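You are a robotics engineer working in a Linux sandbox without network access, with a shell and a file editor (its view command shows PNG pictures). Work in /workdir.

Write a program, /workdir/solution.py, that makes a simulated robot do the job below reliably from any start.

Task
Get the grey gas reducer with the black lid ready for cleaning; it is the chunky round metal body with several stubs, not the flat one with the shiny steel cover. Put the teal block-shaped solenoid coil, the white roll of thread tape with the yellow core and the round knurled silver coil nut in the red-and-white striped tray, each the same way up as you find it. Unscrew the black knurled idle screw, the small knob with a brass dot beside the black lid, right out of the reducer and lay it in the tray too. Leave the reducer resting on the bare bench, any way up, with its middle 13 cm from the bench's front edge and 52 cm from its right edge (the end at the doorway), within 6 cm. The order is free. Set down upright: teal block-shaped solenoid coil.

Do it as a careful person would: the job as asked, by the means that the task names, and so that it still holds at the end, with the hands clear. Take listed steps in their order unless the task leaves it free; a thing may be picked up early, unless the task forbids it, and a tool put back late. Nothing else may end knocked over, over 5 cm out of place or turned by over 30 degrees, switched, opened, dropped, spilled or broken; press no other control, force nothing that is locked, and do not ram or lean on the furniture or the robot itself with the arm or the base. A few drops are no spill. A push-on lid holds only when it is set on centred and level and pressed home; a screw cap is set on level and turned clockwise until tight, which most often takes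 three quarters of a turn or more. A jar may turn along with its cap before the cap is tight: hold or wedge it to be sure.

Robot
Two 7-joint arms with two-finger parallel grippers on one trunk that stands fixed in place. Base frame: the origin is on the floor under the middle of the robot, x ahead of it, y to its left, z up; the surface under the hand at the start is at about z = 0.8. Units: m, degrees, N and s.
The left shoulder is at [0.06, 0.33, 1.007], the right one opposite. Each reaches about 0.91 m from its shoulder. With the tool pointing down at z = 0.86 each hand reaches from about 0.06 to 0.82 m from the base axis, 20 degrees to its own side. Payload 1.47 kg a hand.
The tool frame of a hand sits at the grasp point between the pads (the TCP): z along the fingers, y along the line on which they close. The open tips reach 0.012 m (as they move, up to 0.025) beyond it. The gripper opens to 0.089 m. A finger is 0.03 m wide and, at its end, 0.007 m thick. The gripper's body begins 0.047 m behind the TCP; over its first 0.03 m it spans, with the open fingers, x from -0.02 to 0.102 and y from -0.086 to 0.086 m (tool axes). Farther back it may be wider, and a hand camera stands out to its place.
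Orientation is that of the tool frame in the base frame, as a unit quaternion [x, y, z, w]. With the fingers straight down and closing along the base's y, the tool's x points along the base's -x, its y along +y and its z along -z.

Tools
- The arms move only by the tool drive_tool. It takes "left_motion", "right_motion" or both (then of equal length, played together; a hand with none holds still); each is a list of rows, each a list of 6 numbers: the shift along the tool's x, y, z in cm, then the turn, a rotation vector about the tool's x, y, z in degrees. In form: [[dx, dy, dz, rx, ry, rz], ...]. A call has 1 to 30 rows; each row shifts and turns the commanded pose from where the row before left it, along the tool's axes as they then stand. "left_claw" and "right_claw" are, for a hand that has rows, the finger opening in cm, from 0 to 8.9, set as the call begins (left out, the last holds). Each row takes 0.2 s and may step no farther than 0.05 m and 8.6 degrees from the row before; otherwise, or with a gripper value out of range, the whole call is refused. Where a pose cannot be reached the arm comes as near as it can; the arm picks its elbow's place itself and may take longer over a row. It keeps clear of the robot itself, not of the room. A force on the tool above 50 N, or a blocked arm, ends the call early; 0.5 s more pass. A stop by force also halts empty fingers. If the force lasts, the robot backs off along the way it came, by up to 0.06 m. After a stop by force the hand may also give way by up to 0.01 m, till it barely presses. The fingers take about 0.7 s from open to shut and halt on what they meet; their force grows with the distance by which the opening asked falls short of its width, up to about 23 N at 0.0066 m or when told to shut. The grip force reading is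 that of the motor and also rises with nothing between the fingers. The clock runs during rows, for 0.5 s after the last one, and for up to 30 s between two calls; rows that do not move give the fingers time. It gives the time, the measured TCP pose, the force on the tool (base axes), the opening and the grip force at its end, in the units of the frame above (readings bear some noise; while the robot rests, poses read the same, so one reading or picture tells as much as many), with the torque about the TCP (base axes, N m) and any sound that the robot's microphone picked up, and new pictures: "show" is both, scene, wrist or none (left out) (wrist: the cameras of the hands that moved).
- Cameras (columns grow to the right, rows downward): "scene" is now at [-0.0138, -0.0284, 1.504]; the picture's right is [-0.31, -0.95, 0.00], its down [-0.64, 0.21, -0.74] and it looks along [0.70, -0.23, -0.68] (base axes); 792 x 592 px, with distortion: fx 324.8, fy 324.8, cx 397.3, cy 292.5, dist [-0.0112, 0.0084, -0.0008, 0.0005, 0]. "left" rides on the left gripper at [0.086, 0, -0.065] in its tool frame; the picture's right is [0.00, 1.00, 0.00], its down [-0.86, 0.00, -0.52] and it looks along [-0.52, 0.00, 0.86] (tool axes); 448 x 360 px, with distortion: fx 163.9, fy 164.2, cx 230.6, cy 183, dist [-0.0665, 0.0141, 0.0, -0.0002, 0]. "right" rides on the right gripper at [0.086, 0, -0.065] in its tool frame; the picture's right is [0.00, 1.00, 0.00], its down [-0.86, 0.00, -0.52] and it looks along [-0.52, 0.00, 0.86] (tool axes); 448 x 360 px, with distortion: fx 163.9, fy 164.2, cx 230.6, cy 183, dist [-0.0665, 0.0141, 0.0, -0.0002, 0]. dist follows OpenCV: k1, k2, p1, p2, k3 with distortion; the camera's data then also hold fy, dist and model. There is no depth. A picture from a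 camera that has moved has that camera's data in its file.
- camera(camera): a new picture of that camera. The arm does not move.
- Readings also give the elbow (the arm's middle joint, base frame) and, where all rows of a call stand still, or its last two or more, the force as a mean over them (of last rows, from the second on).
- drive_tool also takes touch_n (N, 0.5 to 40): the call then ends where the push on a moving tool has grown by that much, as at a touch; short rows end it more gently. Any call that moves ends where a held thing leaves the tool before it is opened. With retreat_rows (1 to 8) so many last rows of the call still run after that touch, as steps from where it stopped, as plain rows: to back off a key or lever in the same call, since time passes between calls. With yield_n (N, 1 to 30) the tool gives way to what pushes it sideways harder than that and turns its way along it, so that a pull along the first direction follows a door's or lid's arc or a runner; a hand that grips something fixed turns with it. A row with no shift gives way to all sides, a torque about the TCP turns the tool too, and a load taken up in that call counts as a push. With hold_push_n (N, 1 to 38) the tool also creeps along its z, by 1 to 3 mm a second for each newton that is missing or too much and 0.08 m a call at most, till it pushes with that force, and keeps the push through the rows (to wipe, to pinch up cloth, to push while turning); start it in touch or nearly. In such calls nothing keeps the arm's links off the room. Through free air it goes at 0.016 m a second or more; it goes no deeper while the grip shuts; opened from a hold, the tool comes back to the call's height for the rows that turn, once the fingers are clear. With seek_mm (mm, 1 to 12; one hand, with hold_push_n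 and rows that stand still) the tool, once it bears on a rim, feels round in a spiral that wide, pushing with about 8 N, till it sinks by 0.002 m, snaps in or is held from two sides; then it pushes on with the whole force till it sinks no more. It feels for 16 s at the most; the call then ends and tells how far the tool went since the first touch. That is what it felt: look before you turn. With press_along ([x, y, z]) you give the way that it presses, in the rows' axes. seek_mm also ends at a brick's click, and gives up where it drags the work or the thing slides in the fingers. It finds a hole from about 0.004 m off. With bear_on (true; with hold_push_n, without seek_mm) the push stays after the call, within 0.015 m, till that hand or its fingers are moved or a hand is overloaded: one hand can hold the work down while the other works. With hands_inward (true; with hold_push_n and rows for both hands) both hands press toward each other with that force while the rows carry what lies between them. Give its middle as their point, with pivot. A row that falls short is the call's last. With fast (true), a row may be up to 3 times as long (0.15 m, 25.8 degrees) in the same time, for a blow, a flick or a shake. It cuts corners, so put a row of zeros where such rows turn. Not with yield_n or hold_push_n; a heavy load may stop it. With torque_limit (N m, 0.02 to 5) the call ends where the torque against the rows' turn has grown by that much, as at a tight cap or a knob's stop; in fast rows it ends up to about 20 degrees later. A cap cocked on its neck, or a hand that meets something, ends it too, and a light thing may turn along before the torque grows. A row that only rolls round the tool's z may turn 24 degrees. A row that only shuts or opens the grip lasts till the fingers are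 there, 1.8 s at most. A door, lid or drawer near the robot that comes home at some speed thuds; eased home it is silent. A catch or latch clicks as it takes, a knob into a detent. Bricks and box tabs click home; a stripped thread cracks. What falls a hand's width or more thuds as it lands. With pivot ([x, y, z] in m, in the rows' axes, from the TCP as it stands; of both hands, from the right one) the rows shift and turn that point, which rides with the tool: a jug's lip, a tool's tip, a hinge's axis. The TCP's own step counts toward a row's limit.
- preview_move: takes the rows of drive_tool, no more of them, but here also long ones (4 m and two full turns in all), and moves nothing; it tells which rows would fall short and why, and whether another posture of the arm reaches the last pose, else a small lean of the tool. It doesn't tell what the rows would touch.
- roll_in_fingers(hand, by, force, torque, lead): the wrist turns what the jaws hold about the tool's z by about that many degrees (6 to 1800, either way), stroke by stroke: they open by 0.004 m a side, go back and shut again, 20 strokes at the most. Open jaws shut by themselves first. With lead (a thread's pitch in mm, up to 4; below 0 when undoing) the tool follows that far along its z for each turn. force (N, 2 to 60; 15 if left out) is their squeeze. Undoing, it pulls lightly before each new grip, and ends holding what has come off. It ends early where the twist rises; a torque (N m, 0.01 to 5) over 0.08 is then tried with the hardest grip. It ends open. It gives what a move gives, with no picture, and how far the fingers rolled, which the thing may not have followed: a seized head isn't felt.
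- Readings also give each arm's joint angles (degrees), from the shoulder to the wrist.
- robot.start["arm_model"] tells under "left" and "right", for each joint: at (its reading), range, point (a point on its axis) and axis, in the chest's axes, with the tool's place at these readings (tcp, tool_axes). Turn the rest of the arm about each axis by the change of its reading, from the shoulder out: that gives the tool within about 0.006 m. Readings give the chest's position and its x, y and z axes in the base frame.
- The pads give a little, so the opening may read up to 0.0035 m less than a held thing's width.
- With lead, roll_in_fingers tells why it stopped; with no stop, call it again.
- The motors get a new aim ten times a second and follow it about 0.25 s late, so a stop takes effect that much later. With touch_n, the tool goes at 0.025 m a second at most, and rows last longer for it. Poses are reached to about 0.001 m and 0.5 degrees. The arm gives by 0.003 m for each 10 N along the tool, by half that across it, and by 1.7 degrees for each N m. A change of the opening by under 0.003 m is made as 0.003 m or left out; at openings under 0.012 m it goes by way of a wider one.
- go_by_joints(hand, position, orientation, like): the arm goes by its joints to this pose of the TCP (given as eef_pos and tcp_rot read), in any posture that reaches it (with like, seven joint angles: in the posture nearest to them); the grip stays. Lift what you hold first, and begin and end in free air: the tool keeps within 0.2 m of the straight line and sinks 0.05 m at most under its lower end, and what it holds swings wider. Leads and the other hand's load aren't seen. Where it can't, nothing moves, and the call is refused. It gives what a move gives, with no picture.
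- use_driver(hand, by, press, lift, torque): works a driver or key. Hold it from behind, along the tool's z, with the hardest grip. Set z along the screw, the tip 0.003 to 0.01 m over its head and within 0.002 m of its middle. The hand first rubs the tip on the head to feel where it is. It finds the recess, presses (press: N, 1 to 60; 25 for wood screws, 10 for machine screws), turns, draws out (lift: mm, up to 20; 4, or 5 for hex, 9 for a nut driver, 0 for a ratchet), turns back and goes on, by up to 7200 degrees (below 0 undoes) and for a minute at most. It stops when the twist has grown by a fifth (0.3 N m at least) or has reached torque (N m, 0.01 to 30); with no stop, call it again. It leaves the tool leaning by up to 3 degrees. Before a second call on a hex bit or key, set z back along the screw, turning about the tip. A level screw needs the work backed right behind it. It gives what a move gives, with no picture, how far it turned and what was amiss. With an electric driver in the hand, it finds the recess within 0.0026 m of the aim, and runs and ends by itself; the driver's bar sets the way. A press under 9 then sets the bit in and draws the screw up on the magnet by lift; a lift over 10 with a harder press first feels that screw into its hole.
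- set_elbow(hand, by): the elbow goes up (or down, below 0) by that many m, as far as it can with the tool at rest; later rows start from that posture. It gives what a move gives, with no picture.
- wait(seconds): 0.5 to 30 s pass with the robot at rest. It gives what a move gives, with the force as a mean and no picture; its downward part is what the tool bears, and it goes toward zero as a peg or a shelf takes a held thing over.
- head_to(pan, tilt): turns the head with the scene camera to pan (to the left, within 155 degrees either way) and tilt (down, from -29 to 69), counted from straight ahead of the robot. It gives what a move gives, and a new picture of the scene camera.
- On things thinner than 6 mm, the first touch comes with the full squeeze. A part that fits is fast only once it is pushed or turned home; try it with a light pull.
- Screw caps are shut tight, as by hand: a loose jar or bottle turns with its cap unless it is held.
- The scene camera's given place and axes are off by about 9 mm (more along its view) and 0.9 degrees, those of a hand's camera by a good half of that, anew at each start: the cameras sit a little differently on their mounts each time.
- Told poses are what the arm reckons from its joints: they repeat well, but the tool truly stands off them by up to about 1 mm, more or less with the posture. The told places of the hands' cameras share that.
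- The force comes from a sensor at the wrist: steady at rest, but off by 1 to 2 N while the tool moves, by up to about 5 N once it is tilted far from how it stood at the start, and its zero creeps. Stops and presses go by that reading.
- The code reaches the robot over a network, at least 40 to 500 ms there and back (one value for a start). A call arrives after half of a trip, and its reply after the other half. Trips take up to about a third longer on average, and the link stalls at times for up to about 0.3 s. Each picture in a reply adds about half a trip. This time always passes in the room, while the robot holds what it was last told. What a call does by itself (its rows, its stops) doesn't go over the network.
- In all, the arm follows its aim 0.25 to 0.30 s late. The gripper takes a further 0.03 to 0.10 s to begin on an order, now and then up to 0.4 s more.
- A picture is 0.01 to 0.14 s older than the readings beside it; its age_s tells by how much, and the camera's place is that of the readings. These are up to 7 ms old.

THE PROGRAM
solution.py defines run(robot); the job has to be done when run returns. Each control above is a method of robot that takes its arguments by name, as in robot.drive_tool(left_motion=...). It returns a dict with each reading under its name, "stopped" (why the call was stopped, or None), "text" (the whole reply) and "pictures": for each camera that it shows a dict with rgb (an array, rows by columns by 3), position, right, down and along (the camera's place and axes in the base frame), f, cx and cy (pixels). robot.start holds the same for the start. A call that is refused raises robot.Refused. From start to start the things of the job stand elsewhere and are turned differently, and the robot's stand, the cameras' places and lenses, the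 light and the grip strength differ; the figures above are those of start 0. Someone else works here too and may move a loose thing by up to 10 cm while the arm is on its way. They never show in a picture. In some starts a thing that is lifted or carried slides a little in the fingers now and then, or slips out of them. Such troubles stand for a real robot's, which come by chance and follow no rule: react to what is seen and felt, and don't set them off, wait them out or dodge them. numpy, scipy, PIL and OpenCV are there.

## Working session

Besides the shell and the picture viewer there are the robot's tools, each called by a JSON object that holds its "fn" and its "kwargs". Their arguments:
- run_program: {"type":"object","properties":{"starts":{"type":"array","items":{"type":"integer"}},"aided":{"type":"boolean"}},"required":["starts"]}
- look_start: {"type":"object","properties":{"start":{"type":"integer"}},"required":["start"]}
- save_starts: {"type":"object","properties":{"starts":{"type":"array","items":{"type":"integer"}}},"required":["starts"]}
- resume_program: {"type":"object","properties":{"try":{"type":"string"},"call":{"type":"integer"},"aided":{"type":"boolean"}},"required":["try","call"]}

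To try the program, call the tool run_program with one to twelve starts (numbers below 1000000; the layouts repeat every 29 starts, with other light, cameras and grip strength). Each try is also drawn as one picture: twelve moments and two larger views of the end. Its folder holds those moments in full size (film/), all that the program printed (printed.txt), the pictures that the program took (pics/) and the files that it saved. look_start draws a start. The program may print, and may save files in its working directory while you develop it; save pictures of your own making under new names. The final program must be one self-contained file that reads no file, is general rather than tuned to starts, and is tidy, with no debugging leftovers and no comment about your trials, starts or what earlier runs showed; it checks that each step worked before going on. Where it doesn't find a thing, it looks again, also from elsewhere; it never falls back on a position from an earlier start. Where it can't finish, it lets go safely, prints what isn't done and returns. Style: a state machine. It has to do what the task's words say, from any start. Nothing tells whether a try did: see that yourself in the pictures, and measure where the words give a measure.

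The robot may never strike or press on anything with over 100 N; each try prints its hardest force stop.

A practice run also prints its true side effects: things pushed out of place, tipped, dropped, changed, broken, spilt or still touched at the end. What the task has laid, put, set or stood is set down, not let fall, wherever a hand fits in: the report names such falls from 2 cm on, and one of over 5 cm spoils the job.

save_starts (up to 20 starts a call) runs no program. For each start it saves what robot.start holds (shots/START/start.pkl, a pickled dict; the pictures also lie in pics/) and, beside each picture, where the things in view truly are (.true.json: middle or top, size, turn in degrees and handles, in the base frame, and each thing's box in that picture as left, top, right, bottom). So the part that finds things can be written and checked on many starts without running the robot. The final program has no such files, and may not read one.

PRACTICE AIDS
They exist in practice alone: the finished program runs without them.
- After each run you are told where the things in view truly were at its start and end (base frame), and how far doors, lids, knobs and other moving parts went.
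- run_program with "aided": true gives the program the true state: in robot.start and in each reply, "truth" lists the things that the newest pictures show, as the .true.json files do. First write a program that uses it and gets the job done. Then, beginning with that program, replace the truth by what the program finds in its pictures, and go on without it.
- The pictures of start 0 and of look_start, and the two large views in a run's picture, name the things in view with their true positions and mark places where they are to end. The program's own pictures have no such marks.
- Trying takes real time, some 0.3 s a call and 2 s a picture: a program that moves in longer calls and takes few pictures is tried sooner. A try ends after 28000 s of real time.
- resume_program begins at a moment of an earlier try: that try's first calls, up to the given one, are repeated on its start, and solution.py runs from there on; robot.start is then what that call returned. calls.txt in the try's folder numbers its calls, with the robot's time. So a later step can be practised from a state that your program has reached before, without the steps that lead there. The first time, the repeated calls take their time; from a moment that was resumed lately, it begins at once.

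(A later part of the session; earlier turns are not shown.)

```bash
cd /workdir && cat src/50_job.py
```

```text
# ---------------------------------------------------------------- the job

class State(Enum):
    SURVEY = auto()
    CHOOSE = auto()
    SEARCH = auto()
    APPROACH_PART = auto()
    PICK_PART = auto()
    APPROACH_SCREW = auto()
    UNSCREW = auto()
    GRIP_REDUCER = auto()
    CARRY = auto()
    SET_DOWN = auto()
    RECOVER = auto()
    INSPECT = auto()
    FINISH = auto()
    DONE = auto()


TASKS = {"tape": "the thread tape is not in the tray, the right way up",
         "coil": "the solenoid coil does not stand upright in the tray",
         "nut": "the coil nut is not in the tray, the right way up",
         "screw": "the idle screw does not lie in the tray",
         "reducer": "the reducer does not rest at its place on the bare bench"}
MOST_TRIES, MOST_SETBACKS, MOST_STROKES = 12, 25, 90
THREAD_STROKES = round(THREAD_LENGTH / STROKE_LEAD)
# The right camera's round over the bench, mirrored for the left: what it looks at, from where, the hand's heading.
# Some headings point into the round and some out of it, or a shift of the camera would pass for a change of scale.
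SURVEY = [((0.42, -0.15), (0.34, -0.16, 1.20), 170), ((0.58, -0.02), (0.42, -0.08, 1.12), 150),
          ((0.58, -0.02), (0.54, -0.17, 1.15), 80), ((0.60, 0.00), (0.50, 0.08, 1.12), 100),
          ((0.55, -0.02), (0.58, 0.06, 1.13), 50), ((0.52, -0.05), (0.66, -0.04, 1.14), 0),
          ((0.56, -0.02), (0.62, -0.17, 1.12), -45), ((0.58, -0.02), (0.52, -0.21, 1.10), -85),
          ((0.58, -0.02), (0.52, 0.03, 1.15), -60), ((0.62, 0.00), (0.60, -0.08, 1.15), 10)]
WORK_AREA = np.array([0.25, -0.45]), np.array([0.92, 0.42])


class Job:
    def __init__(self, robot):
        self.link = Link(robot)
        self.right, self.left = Arm(self.link, "right"), Arm(self.link, "left")
        self.arm = self.right
        self.corner = None  # of the bench
        self.known = {}  # where each thing was last known to be
        self.doubtful = set()  # the things that may no longer be there
        self.snags = []  # where the fingers met something unknown
        self.task = self.grasp = self.hold = self.release = None
        self.strokes, self.screw_is_out, self.inspected = 0, False, False
        self.tries, self.postponed, self.searches, self.counts = Counter(), Counter(), Counter(), Counter()

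    def run(self):
        state = State.SURVEY
        while state is not State.DONE:
            log(state.name, self.task or '')  #DEV
            try:
                state = getattr(self, state.name.lower())()
            except Setback as setback:
                log('SETBACK', setback)  #DEV
                self.counts["setbacks"] += 1
                over = state is State.FINISH or self.counts["setbacks"] > MOST_SETBACKS + 3
                state = State.DONE if over else State.RECOVER
        for task in self.pending():
            print(f"Not done: {TASKS[task]}.")

    # what is known

    @property
    def goal(self):
        return compose(self.corner, Pose(GOAL_FROM_CORNER, np.eye(3)))

    def sure(self):
        return {name: pose for name, pose in self.known.items() if name not in self.doubtful}

    def obstacles(self, without=None, reserved=()):
        surroundings = [] if self.corner is None else [placed(SURROUNDINGS, self.corner)]
        return Obstacles({name: pose for name, pose in self.known.items() if name != without},
                         [*surroundings, *self.snags, *reserved])

    def is_done(self, name):
        sure = self.sure()
        if name not in sure or "tray" not in sure or self.corner is None:
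            return False
        pose = sure[name]
        if name == "reducer":
            return np.linalg.norm((pose.p - self.goal.p)[:2]) < 0.045 and foot_of(name, pose) < BENCH_Z + 0.008
        right_way_up = name in ANY_WAY_UP or is_upright(pose)
        return right_way_up and in_tray(pose, sure["tray"]) and foot_of(name, pose) < BENCH_Z + 0.011

    def pending(self):
        return [task for task in TASKS if not self.is_done(task)]

    def note(self, name, pose):
        """Records a sighting, or that the thing was not seen; returns whether it was."""
        if pose is None:
            self.doubtful.add(name)
            return False
        if name == "tray" and name in self.known and gap(pose, self.known[name])[0] > 0.006:
            for part in [part for part in PARTS if part in self.known and in_tray(self.known[part], self.known[name])]:
                self.known[part] = compose(pose, relative(self.known[part], self.known[name]))
        self.known[name] = pose
        self.doubtful.discard(name)
        self.searches[name] = 0
        return True

    def see(self, name, *views, strictness=1.0):
        return self.note(name, track(name, self.known[name], views, self.sure(), strictness))

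    # looking

    def use(self, arm):
        if arm is not self.arm:
            self.arm.park(self.obstacles())
            self.arm = arm
        return arm

    def travel(self, goal, opening=None):
        self.arm.travel(goal, self.obstacles(), opening, self.hold.load if self.hold else None)

    def look(self):
        return self.arm.look(self.hold.load if self.hold else None)

    def overview(self):
        """Pictures of the whole work area, each time from slightly other places; the first calibrate the camera."""
        arm, views = self.arm, []
        mirror = np.array([1, -arm.side, 1])
        offset = 0.03 * level(100 * self.counts["overviews", arm]) if self.counts["overviews", arm] else 0.0
        self.counts["overviews", arm] += 1
        if arm.pose.p[2] < 1.05:
            self.travel(arm.ready, WIDE_OPEN)
        for target, eye, heading in SURVEY:
            pose = looking_at(mirror * (*target, MAT_Z), mirror * eye + offset, -arm.side * heading)
            if arm.posture(pose) is not None:
                arm.jump(pose)
                views.append(self.look())
        if arm.camera_error is None:
            arm.camera_error = mounting_error(views)
            for view in views:
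                view.correct(arm.camera_error)
        return views

    def look_round(self, point, attempt=0):
        """Pictures of a place on the bench from several sides."""
        bearing = azimuth_of(point - self.arm.shoulder)
        sides = bearing - self.arm.side * (np.array([-120, -40, 40, 120]) + (0, 25, -15)[attempt % 3])
        return self.look_from(np.append(point[:2], MAT_Z + 0.01), [(side, 0.13, 0.16, side) for side in sides])

    def look_at_reducer(self, attempt=0):
        """Pictures of the reducer from the side of its stubs."""
        reducer = self.known["reducer"]
        yaw, wider = azimuth_of(reducer.R[:, 0]), 1 + 0.15 * attempt
        return self.look_from(reducer.p, [(yaw + side, wider * reach, wider * height, yaw + heading)
                                          for side, reach, height, heading
                                          in ((10, 0.17, 0.20, -25), (85, 0.12, 0.24, -5), (55, 0.17, 0.17, -5))])

    def look_from(self, point, viewpoints):
        """Pictures from those viewpoints (side, distance, height, heading) that the hand can get to, or near to."""
        arm, views, obstacles = self.arm, [], self.obstacles()
        shape = np.vstack([hand_shape(WIDE_OPEN)] + ([as_spheres(self.hold.load)] if self.hold else []))
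        for side, distance, height, heading in viewpoints:
            inward = unit((arm.shoulder - point) * [1, 1, 0])
            eyes = (point + distance * level(side) + (height + higher) * Z + nearer * inward
                    for nearer, higher in itertools.product((0.0, 0.05, 0.1, 0.16), (0.0, 0.04, 0.09)))
            poses = (looking_at(point, eye, heading, PAST_THE_LOAD if self.hold else CAMERA_AXIS) for eye in eyes)
            pose = next((pose for pose in poses if obstacles.clearance(shape, [pose]) > 0.03
                         and arm.posture(pose) is not None), None)
            try:
                if pose is not None:
                    self.travel(pose, WIDE_OPEN)
                    views.append(self.look())
            except NoWay:
                log('   no way to viewpoint', side)  #DEV
                continue
        if len(views) < 2:
            raise Setback("too few viewpoints could be reached")
        return views

    # the states

    def survey(self):
        """Finds the bench's corner and all things that are not surely known."""
        self.counts["surveys"] += 1
        if self.counts["surveys"] == 1:
            self.left.jump(self.left.rest)
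        self.use(self.right)
        views = self.overview()
        for name in LOOKS:
            if name not in self.sure() and (name != "screw" or self.screw_is_out):
                self.note(name, search(name, views, *WORK_AREA, self.sure()))
        if self.corner is None and "tray" in self.known:
            self.corner = find_corner(views, (0.15, -0.8), self.known["tray"].p[:2] - 0.07)
        return State.CHOOSE

    def choose(self):
        """Picks the next task, and first has whatever it needs looked for."""
        if self.counts["setbacks"] > MOST_SETBACKS:
            return State.FINISH
        if self.corner is None:
            return State.SURVEY if self.counts["surveys"] < 4 else State.FINISH
        if any(self.searches[name] < 2 + self.postponed[name] for name in self.doubtful):
            return State.SEARCH
        if self.hold:
            return State.CARRY
        if "tray" in self.doubtful:
            self.postponed["tray"] += 1
            return State.CHOOSE if self.postponed["tray"] < 4 else State.FINISH
        open_tasks = [task for task in self.pending() if self.tries[task] < MOST_TRIES]
        if "screw" in open_tasks and "reducer" in open_tasks and not self.screw_is_out:
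            open_tasks.remove("reducer")  # at its new place the knob is hard to reach
        if not open_tasks:
            return State.FINISH if self.inspected else State.INSPECT
        self.task = min(open_tasks, key=self.rank)
        self.tries[self.task] += 1
        self.inspected = False
        in_reducer = self.task == "screw" and not self.screw_is_out
        if ("reducer" if in_reducer else self.task) in self.doubtful:
            return self.postpone()
        if in_reducer:
            return State.APPROACH_SCREW
        return State.GRIP_REDUCER if self.task == "reducer" else State.APPROACH_PART

    def rank(self, task):
        """A task that does not get on lets others go first. The reducer waits, as it takes up the spare room."""
        return self.postponed[task] + self.tries[task] // 4 + (task == "reducer")

    def postpone(self):
        log('   POSTPONE', self.task)  #DEV
        self.postponed[self.task] += 1
        self.snags = []
        return State.CHOOSE

    def search(self):
        """Looks for a doubtful thing round its last place, and every third time over the whole bench."""
        name = min((name for name in LOOKS if name in self.doubtful), key=lambda name: self.searches[name]
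                   - self.postponed[name])
        attempt = self.searches[name]
        self.searches[name] += 1
        if name not in self.known or attempt % 3 == 2:
            views, area = self.overview(), WORK_AREA
        else:
            point = self.known[name].p
            if name == "reducer":
                self.use(self.arm if self.hold else self.right)
                views = self.look_at_reducer(1 + attempt % 3)
            else:
                views = self.look_round(point, attempt)
            area = point[:2] - 0.2, point[:2] + 0.2
        self.note(name, search(name, views, *area, self.sure()))
        return State.CHOOSE

    def targets(self, name, on_bench, lying=None):
        """Where a thing may be set down. In the tray, room is left for the tape, which needs the most."""
        if name == "reducer":
            return reducer_places(self.goal, self.obstacles(name))
        attitude = np.eye(3) if lying is None else lying
        if on_bench:
            return spare_places(name, attitude, self.corner, self.obstacles(name))
        tray = self.known["tray"]
        reserved = [] if name == "tape" or self.is_done("tape") else [placed(TAPE_SHAFT, tray)]
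        return tray_places(name, attitude, tray, self.obstacles(name, reserved))

    def choose_grasp(self, name):
        """A grasp for taking a part to the tray, else for standing it up on the bench, else for merely moving it."""
        pose, obstacles = self.known[name], self.obstacles(name)
        for on_bench, loose in ((False, False), (False, True) if name in ANY_WAY_UP else (True, False), (True, True)):
            targets = self.targets(name, on_bench, pose.R if loose else None)
            grasp = plan_grasp(name, pose, loose, (self.right, self.left), targets, obstacles)
            if grasp:
                log('   plan', grasp.arm.name, grasp.pose.p.round(3), 'heading', round(heading_of(grasp.pose.R)), 'lean', round(180 - tilt_of(grasp.pose.R)), 'w %.3f open %.3f' % grasp[2:4], 'bench' * on_bench, 'loose' * loose)  #DEV
                return grasp
        return None

    def approach_part(self):
        self.grasp = self.choose_grasp(self.task)
        if self.grasp is None:
            return self.postpone()
        arm, tool, _, opening, _ = self.grasp
        if self.use(arm).camera_error is None:
            self.overview()
        self.travel(backed(tool, HOVER), opening)
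        return State.PICK_PART if self.follow_part() else State.CHOOSE

    def follow_part(self):
        """Moves the grasp along with a fresh sighting of the part; returns whether it is still good."""
        before = self.known[self.task]
        if not self.see(self.task, self.look(), strictness=0.7):
            return False
        after, tool = self.known[self.task], self.grasp.pose
        turn = 0 if self.task in ROUND_PARTS else rotation_vector(after.R @ before.R.T)[2]
        self.grasp = self.grasp._replace(pose=Pose(after.p + rz(turn) @ (tool.p - before.p), rz(turn) @ tool.R))
        return np.linalg.norm(after.p - before.p) < 0.01 and abs(turn) < 15

    def pick_part(self):
        arm, name, part = self.arm, self.task, PARTS[self.task]
        arm.go(backed(self.grasp.pose, min(part.height, WIDE_BAND) + 0.012), step=0.02)
        if not self.follow_part():
            arm.go(backed(self.grasp.pose, HOVER), step=0.02)
            return State.CHOOSE
        _, tool, width, opening, loose = self.grasp
        arm.go(backed(tool, min(part.height, WIDE_BAND) + 0.006), step=0.02)
        self.doubtful.add(name)
        if arm.feel(tool):
            log('   early', (gap(arm.pose, tool)[0] * 1000).round(1), arm.force)  #DEV
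            if gap(arm.pose, tool)[0] > 0.35 * part.height:
                tips = np.outer((-1, 1), (opening / 2 + 0.004) * Y) + fingertip(opening) * Z
                self.snags.append(placed(tips, arm.pose))
                raise Setback(f"the fingers met something on their way down to the {name}")
            arm.go(backed(arm.pose, 0.002))
        found = arm.grip(part.width - 0.010)
        log('   width', found, arm.force)  #DEV
        if not (part.width if loose else width) - 0.005 < found < width + 0.005:
            raise Setback(f"the fingers did not close on the {name}")
        return self.take(hold_of(name, self.known[name], arm.pose, found, loose))

    def take(self, hold):
        self.hold, self.snags = hold, []
        self.known.pop(hold.name, None)
        self.doubtful.discard(hold.name)
        return State.CARRY

    def let_go(self):
        """Opens the fingers and takes them away from the thing, which is to be looked at before it counts."""
        arm, hold = self.arm, self.hold
        self.hold = None
        self.known[hold.name] = compose(arm.pose, inverted(hold.tool))
        self.doubtful.add(hold.name)
        if hold.name == "reducer":
            arm.grip(WIDE_OPEN)
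            sink = arm.pose.p[2] - MAT_Z - drum_grip(REDUCER_STANCE).p[2]
            if sink > 0.002:  # it has tipped in the grip and lies on the lower finger, which lets it down
                arm.feel(at_height(backed(arm.pose, sink), arm.pose.p[2] - sink), 16.0)
            log('   sunk', (1000 * (arm.pose.p[2] - BENCH_Z - drum_grip(REDUCER_STANCE).p[2])).round(1), arm.force)  #DEV
            arm.go(backed(arm.pose, 0.10), step=0.015)
        else:
            arm.grip(hold.width + RELEASE_PLAY)
            arm.go(shifted(arm.pose, HOVER * Z), step=0.015)

    def approach_screw(self):
        arm = self.use(self.right)
        views = self.look_at_reducer()
        if not self.see("reducer", *views):
            return State.CHOOSE
        grip = knob_grip(self.known["reducer"])
        self.travel(backed(grip, 0.06), PARTS["screw"].width + KNOB_PLAY)
        arm.go(backed(grip, 0.03))
        raised = min(self.strokes * STROKE_LEAD, THREAD_LENGTH)
        knob = compose(self.known["reducer"], Pose(KNOB_TOP + (raised - KNOB_HALF) * Z, np.eye(3)))
        if self.tries["screw"] % 2 and is_missing(KNOB, knob, self.look(), 0.003):  # every other try goes by touch
            self.doubtful.add("reducer")
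            raise Setback("the knob is not where it should be")
        if arm.feel(grip) and gap(arm.pose, grip)[0] > 0.003:
            self.doubtful.add("reducer")
            raise Setback("the fingers met something on their way to the screw")
        return State.UNSCREW

    def unscrew(self):
        """Turns the knob a sixth of a turn at a time; near the end of its thread, tries whether it comes away."""
        arm, width, rest = self.arm, PARTS["screw"].width, None
        grip = arm.pose  #DEV
        for stroke in range(MOST_STROKES):
            stopped = arm.rows([STILL] * 2 + [[0, 0, 0, 0, 0, -20]] * 3, width - 0.009)
            if stroke % 8 == 0: log('   stroke', stroke, arm.opening, ((arm.pose.p - grip.p) @ grip.R * 1000).round(1), gap(arm.pose, grip)[1].round(1), versus('reducer', self.known['reducer']), TRUTH.get('screw', {}).get('centre'))  #DEV
            if stopped or abs(arm.opening - width) > 0.004:
                if stroke == 0 and self.strokes > 0 and arm.opening < width:
                    self.screw_is_out = True
                    self.note("screw", standing("screw", np.eye(3), at_height(arm.pose, MAT_Z).p))
                    self.doubtful.add("screw")
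                raise Setback("the fingers did not close on the knob")
            self.strokes += 1
            if rest is not None and self.strokes >= THREAD_STROKES - 3 and self.comes_away(rest):
                self.screw_is_out = True
                self.take(drawn_screw(arm.opening))
                arm.go(backed(arm.pose, 0.025), step=0.005)
                return State.CARRY
            arm.grip(width + KNOB_PLAY)
            rest = arm.force
            if arm.rows([[0, 0, 0, 0, 0, 20]] * 3):
                raise Setback("the fingers caught on the reducer")
            if self.strokes == THREAD_STROKES - 8:  # the loose reducer creeps, so aim anew for the last turn
                arm.go(backed(arm.pose, 0.07), step=0.015)
                return State.APPROACH_SCREW
        raise Setback("the screw does not come out")

    def comes_away(self, rest):
        """Pulls a little further each time; if something holds against it, eases the hand back."""
        arm, pulled = self.arm, 0.0
        for pull in (0.15, 0.15, 0.2, 0.4):
            arm.rows([[0, 0, -pull, 0, 0, 0]] + [STILL] * 4)
            pulled += pull
            log('   pull', self.strokes, pulled, ((arm.force - rest) @ arm.pose.R).round(1), arm.opening, TRUTH.get('reducer', {}).get('tilt'))  #DEV
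            if (arm.force - rest) @ arm.pose.R[:, 2] > 1.5:
                arm.rows([[0, 0, pulled, 0, 0, 0]])
                return False
        return arm.opening > PARTS["screw"].width - 0.004

    def grip_reducer(self):
        arm = self.use(self.right)
        views = self.look_at_reducer()
        if not self.see("reducer", *views):
            return State.CHOOSE
        self.travel(backed(drum_grip(self.known["reducer"]), 0.10), WIDE_OPEN)
        views.append(self.look())
        if not (self.see("reducer", views[-1], strictness=0.85) and self.see("reducer", *views)):
            return State.CHOOSE
        grip = drum_grip(self.known["reducer"])
        arm.go(backed(grip, 0.075), step=0.02)
        self.doubtful.add("reducer")
        arm.feel(grip, 4.0)
        log('   short', (gap(arm.pose, grip)[0] * 1000).round(1), gap(arm.pose, grip)[1].round(1), arm.force, arm.joints)  #DEV
        if gap(arm.pose, grip)[0] > 0.005:
            raise Setback("the fingers did not get round the reducer")
        width = arm.grip(DRUM_WIDTH - 0.025)
        log('   width', width, arm.force)  #DEV
        if abs(width - DRUM_WIDTH) > 0.007:
            raise Setback("the fingers did not close on the reducer")
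        return self.take(hold_of("reducer", self.known["reducer"], arm.pose, width))

    def carry(self):
        """Takes the held thing low over the bench to above its place."""
        arm, hold, obstacles = self.arm, self.hold, self.obstacles()
        for_tray = hold.name in ANY_WAY_UP or (hold.name in PARTS and hold.lying is None)
        for on_bench in (False, True) if for_tray and "tray" not in self.doubtful else (True,):
            targets = self.targets(hold.name, on_bench, hold.lying)
            plan = plan_carry(arm, arm.pose, arm.joints, hold, targets, obstacles)
            if plan:
                break
        else:
            raise NoWay(f"no way was found to carry the {hold.name}")
        self.release, way = plan
        log('   carry', 'bench' * on_bench, 'foot %.3f' % placed(hold.load, way[-1])[:, 2].min(), 'heading', round(heading_of(self.release.R)), 'slot', (relative(compose(self.release, inverted(hold.tool)), self.known['tray']).p * 1000).round())  #DEV
        dev_carry(self, way)  #DEV
        # The arm sags under the reducer, and if that slips, the fingers would drag it on by a stub.
        leg, slack = (3, 0.02) if hold.name == "reducer" else (len(way), 0.008)
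        for first in range(0, len(way), leg):
            arm.arrive(way[first:first + leg], slack=slack)
            if arm.opening < hold.width - 0.006:
                raise Setback(f"the {hold.name} has slipped out")
        may_check = not on_bench and self.counts["tray missed", hold.name] < 2
        if may_check and is_missing(TRAY, self.known["tray"], self.look(), 0.004):
            self.counts["tray missed", hold.name] += 1
            self.doubtful.add("tray")
            return State.CHOOSE
        return State.SET_DOWN

    def set_down(self):
        """Lowers the held thing until it touches, lets go and looks whether it rests there."""
        arm, name, above = self.arm, self.hold.name, self.arm.pose
        target = compose(self.release, inverted(self.hold.tool))
        touched = arm.feel(shifted(self.release, -0.007 * Z), {"reducer": 9.0, "screw": 1.5}.get(name, 2.5))
        log('   down', touched, ((arm.pose.p - self.release.p) * 1000).round(1), arm.force, arm.opening)  #DEV
        early = touched and arm.pose.p[2] > self.release.p[2] + 0.014
        if early and name != "reducer" and not self.counts["blocked", name]:
            self.counts["blocked", name] += 1
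            arm.go(above, step=0.01)
            self.doubtful |= {"tray"} | {part for part in PARTS if self.is_done(part)}
            return State.CHOOSE
        self.let_go()
        self.known[name] = target
        self.see(name, self.look())
        return State.CHOOSE

    def recover(self):
        """Gets the hand into free air after a setback. What it still holds is set down where it is."""
        arm, hold = self.arm, self.hold
        log('   recover', arm.pose.p, arm.opening, arm.force, self.link.reading['stopped'])  #DEV
        if hold:
            if arm.opening > hold.width - 0.006 and not self.link.has_dropped:
                arm.feel(shifted(arm.pose, (BENCH_Z - 0.005 - placed(hold.load, arm.pose)[:, 2].min()) * Z),
                         9.0 if hold.name == "reducer" else 2.5)
            self.let_go()
        elif arm.pose.p[2] < 1.0:
            arm.grip(arm.opening + 0.012)
            arm.play(between(arm.pose, backed(arm.pose, 0.09), 0.02, 7.0))
        return State.CHOOSE

    def inspect(self):
        """Looks afresh at all that has been done."""
        self.counts["inspections"] += 1
        if self.counts["inspections"] < 4:
            self.use(self.right)
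            if self.is_done("reducer"):
                self.see("reducer", *self.look_at_reducer())
            views = self.look_round(self.known["tray"].p)
            for name in ["tray"] + [part for part in PARTS if self.is_done(part)]:
                self.see(name, *views)
        self.inspected = True
        return State.CHOOSE

    def finish(self):
        if self.hold:
            self.recover()
        self.arm.park(self.obstacles())
        return State.DONE


def run(robot):
    robot = Spy(robot)  #DEV
    Job(robot).run()
```

```bash
cd /workdir && cat src/00_head.py src/05_things.py && cat dev/t64.py
```

```text
"""Gets the gas reducer ready for cleaning: small parts and idle screw into the tray, reducer to its place."""
import itertools
from collections import Counter, namedtuple
from enum import Enum, auto

import cv2
import numpy as np
from scipy import ndimage
from scipy.optimize import least_squares
from scipy.spatial import cKDTree
from scipy.spatial.transform import Rotation

BENCH_Z = 0.8
MAT_Z = BENCH_Z + 0.005
GOAL_FROM_CORNER = np.array([0.13, 0.52, 0.0])  # from the front edge, from the right edge
X, Y, Z = np.eye(3)
STILL = [0.0] * 6

Pose = namedtuple("Pose", "p R")


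class Setback(Exception):
    """A step did not come out as planned."""


class NoWay(Setback):
    """No move was found that gets a hand to its aim; nothing has moved."""


# ---------------------------------------------------------------- geometry

def unit(v):
    v = np.asarray(v, float)
    return v / np.linalg.norm(v, axis=-1, keepdims=True)


def wrap(angle, period=360.0):
    return (angle + period / 2) % period - period / 2


def level(azimuth):
    """The level unit vector that points to this azimuth."""
    return np.array([np.cos(np.radians(azimuth)), np.sin(np.radians(azimuth)), 0.0])


def azimuth_of(v):
    return float(np.degrees(np.arctan2(v[1], v[0])))


def turn_about(axis, angle):
    x, y, z = axis
    k = np.array([[0, -z, y], [z, 0, -x], [-y, x, 0]])
    a = np.radians(angle)
    return np.eye(3) + np.sin(a) * k + (1 - np.cos(a)) * k @ k


def rz(angle):
    return turn_about(Z, angle)


def rotation_vector(R):
    return Rotation.from_matrix(R).as_rotvec(degrees=True)


def frame(z, x):
    z = unit(z)
    x = unit(x - z * (z @ x))
    return np.column_stack([x, np.cross(z, x), z])


def downward(heading, tilt=0.0):
    """Fingers down, hand camera toward heading; a tilt lifts the camera and points the fingers that way."""
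    t = np.radians(tilt)
    return frame(np.sin(t) * level(heading) - np.cos(t) * Z, level(heading))


def swing(z):
    """The shortest rotation that takes straight down to z."""
    axis = np.cross(-Z, z)
    if np.linalg.norm(axis) < 1e-6:
        return np.eye(3)
    return turn_about(unit(axis), np.degrees(np.arccos(np.clip(-z[2], -1, 1))))


def heading_of(R):
    return azimuth_of(swing(R[:, 2]).T @ R[:, 0])


def tilt_of(R):
    return float(np.degrees(np.arccos(np.clip(R[2, 2], -1, 1))))


def placed(points, pose):
    return points @ pose.R.T + pose.p


def compose(base, pose):
    return Pose(placed(pose.p, base), base.R @ pose.R)


def inverted(pose):
    return Pose(-pose.R.T @ pose.p, pose.R.T)


def relative(pose, base):
    return compose(inverted(base), pose)


def shifted(pose, by):
    return Pose(pose.p + by, pose.R)


def at_height(pose, z):
    return Pose(np.append(pose.p[:2], z), pose.R)


def backed(pose, distance):
    return shifted(pose, -distance * pose.R[:, 2])


def gap(a, b):
    """Distance and angle between two poses."""
    return np.linalg.norm(a.p - b.p), np.linalg.norm(rotation_vector(a.R.T @ b.R))


def between(a, b, step, turn, yaw=None):
    """Poses on the straight way from a to b; yaw is the change of heading, by default the shortest."""
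    start = heading_of(a.R)
    if yaw is None:
        yaw = wrap(heading_of(b.R) - start)
    lean = np.degrees(np.arccos(np.clip(a.R[:, 2] @ b.R[:, 2], -1, 1)))
    count = int(np.ceil(max(np.linalg.norm(b.p - a.p) / step, (abs(yaw) + 1.3 * lean) / turn, 1)))
    return [Pose(a.p + (b.p - a.p) * t,
                 swing(unit(a.R[:, 2] * (1 - t) + b.R[:, 2] * t)) @ downward(start + yaw * t))
            for t in np.arange(1, count + 1) / count]



# ---------------------------------------------------------------- the things

# A thing's frame has its origin in its middle; the screw's lies in its knob and the tray's in its foot. The x axis
# runs along the tray, toward the coil's terminals and toward the screw's tip.
# A part's step is the angle between the ways in which it can be gripped, its slot the place in the tray meant for it.
Part = namedtuple("Part", "width height step slot")
PARTS = {"tape": Part(0.055, 0.016, 15, (0.002, 0.0)),
         "coil": Part(0.036, 0.039, 90, (-0.050, 0.0)),
         "nut": Part(0.020, 0.013, 15, (0.058, 0.022)),
         "screw": Part(0.0186, 0.0186, 90, (0.054, -0.020))}
ROUND_PARTS, ANY_WAY_UP = ("tape", "nut"), ("screw",)
KNOB_HALF, SCREW_TIP, THREAD_LENGTH, STROKE_LEAD = 0.007, 0.025, 0.011, 0.001 / 6
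TRAY_FLOOR, TRAY_RIM = 0.002, 0.021
TRAY_INSIDE, TRAY_OUTSIDE = np.array([0.085, 0.044]), np.array([0.096, 0.056])  # half lengths

# The reducer has its z along the stubs and the screw, and its lid facing -y. It rests on the rim of its drum and
# two rear pins, which gives it this stance on a level top.
REDUCER_STANCE = Pose(0.052 * Z, turn_about(X, -61))
KNOB_TOP = np.array([0.0718, -0.0342, 0.0645])
DRUM_GRIP, DRUM_WIDTH = np.array([0.004, -0.026, 0.025]), 0.075
# Its cylinders in mm: the axis, the other two coordinates of the axis, the two ends, the radius.
REDUCER_CYLINDERS = [
    ("y", (3.5, -20.5), -48, 2, 69), ("y", (3.5, -20.5), 2, 6, 72), ("y", (3.5, -20.5), -58, -48, 66),
    ("y", (71.8, 18.5), -59, 4, 13.7), ("y", (71.8, 18.5), -63.5, -59, 7),
    ("z", (71.8, -34.2), 18, 64.5, 10), ("z", (3.5, -23), 45, 66, 12.5),
    ("z", (40.5, -23), 30, 53, 14), ("z", (40.5, -23), 53, 93, 7.8),
    ("z", (-33.5, -23), 30, 53, 14), ("z", (-33.5, -23), 53, 93, 7.8),
    ("z", (-70, -26), 0, 55, 13), ("z", (-70, -26), 55, 94, 6),
    ("y", (32.3, 10.5), 6, 30, 8), ("y", (32.3, 10.5), 30, 63.5, 4),
    ("y", (-25, 10), 6, 30, 10), ("y", (-25, 10), 30, 62, 4),
] + [("y", 73.3 * level(bolt)[:2] + (3.5, -20.5), -55, 6, 5) for bolt in range(0, 360, 60)]


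def cylinder_surface(radius, low, high, spacing=0.003):
    """Points on a cylinder round the z axis."""
    rings = [(radius, z) for z in np.linspace(low, high, int((high - low) / spacing) + 2)]
    rings += itertools.product(np.linspace(0, radius, int(radius / spacing) + 2)[:-1], (low, high))
    return np.array([r * level(azimuth) + z * Z for r, z in rings
                     for azimuth in np.linspace(0, 360, int(2 * np.pi * r / spacing) + 1, endpoint=False)])


def box_surface(low, high, spacing=0.003):
    axes = [np.linspace(a, b, int((b - a) / spacing) + 2) for a, b in zip(low, high)]
    grid = np.stack(np.meshgrid(*axes), -1).reshape(-1, 3)
    return grid[(np.isclose(grid, low) | np.isclose(grid, high)).any(1)]


def reducer_surface():
    points = []
    for axis, (a, b), low, high, radius in REDUCER_CYLINDERS:
        shell = cylinder_surface(radius, low, high, 4.0) + [a, b, 0]
        points.append(shell[:, [0, 2, 1]] if axis == "y" else shell)
    return np.vstack(points) / 1000


def tray_surface():
    (a, b), (c, d) = TRAY_INSIDE, TRAY_OUTSIDE
    walls = [box_surface((a, -d, 0.0), (c, d, TRAY_RIM)), box_surface((-c, b, 0.0), (c, d, TRAY_RIM))]
    return np.vstack(walls + [wall * [-1, -1, 1] for wall in walls])


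SURFACES = {
    "tape": cylinder_surface(0.0275, -0.008, 0.008),
    "nut": cylinder_surface(0.0105, -0.0065, 0.0065),
    "coil": np.vstack([box_surface((-0.020, -0.018, -0.0195), (0.020, 0.018, 0.0195)),
                       box_surface((0.020, -0.011, 0.007), (0.031, 0.011, 0.011))]),
    "screw": np.vstack([cylinder_surface(0.0093, -0.007, 0.007), cylinder_surface(0.0035, 0.007, 0.025)])[:, ::-1],
    "tray": tray_surface(),
    "reducer": reducer_surface(),
}
TAPE_SHAFT = cylinder_surface(0.030, TRAY_FLOOR, 0.04) + (*PARTS["tape"].slot, 0)  # its way down into the tray
# What the hands keep away from, as seen from the bench's corner: the clutter at its back and the door post.
SURROUNDINGS = np.vstack([box_surface((0.66, 0.0, 0.0), (0.661, 1.0, 0.5), 0.02),
                          box_surface((0.45, -0.1, 0.0), (0.66, 0.0, 0.6), 0.02)])


def foot_of(name, pose):
    """The height of a thing's lowest point."""
    return placed(SURFACES[name], pose)[:, 2].min()


def standing(name, R, point):
    """The pose of a thing that is turned by R and has its foot on the level of this point, its middle above it."""
    return Pose(point - foot_of(name, Pose(np.zeros(3), R)) * Z, R)


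def as_spheres(points, every=3):
    return np.column_stack([points[::every], np.zeros(len(points[::every]))])


class Obstacles:
    """The surfaces of known things and further points, for keeping clear of them."""

    def __init__(self, poses, points=()):
        surfaces = [placed(SURFACES[name], pose) for name, pose in poses.items()]
        self.tree = cKDTree(np.vstack([*surfaces, *points, np.zeros(3)]))

    def clearance(self, spheres, poses):
        """The least distance of the spheres (x, y, z, radius) from any thing, over these poses."""
        centres = np.stack([placed(spheres[:, :3], pose) for pose in poses])
        return float((np.minimum(self.tree.query(centres, distance_upper_bound=0.1)[0], 0.1) - spheres[:, 3]).min())
import data, lib, numpy as np, cv2
from lib import *
ims=[]
for run in data.runs('064'):
    recs=data.views(run); vs=[r['v'] for r in recs if 'overview' in r['chain'] and r['cam']=='right'][:10]
    low,high=WORK_AREA
    grid=np.stack(np.meshgrid(*(np.arange(a,b,0.004) for a,b in zip(low,high)),MAT_Z+0.012,indexing='ij'),-1)[:,:,0]
    s=[v.sample(grid) for v in vs]; seen=sum(f for _,f in s)
    t=sum(t*f[...,None] for t,f in s)/np.maximum(seen,1e-3)[...,None]; t[seen<0.9]=np.nan
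    red=t[...,2]-np.nanmedian(t[...,2])
    im=np.uint8(np.clip(np.nan_to_num(np.exp(t[...,0]))*1.6,0,255))[...,None].repeat(3,-1)
    im[np.nan_to_num(abs(red))>0.15]=(255,255,0); im[np.nan_to_num(abs(red))>0.25]=(255,0,0)
    ims.append(im[::-1,::-1])
data.sheet(ims,4,sc=2)
```

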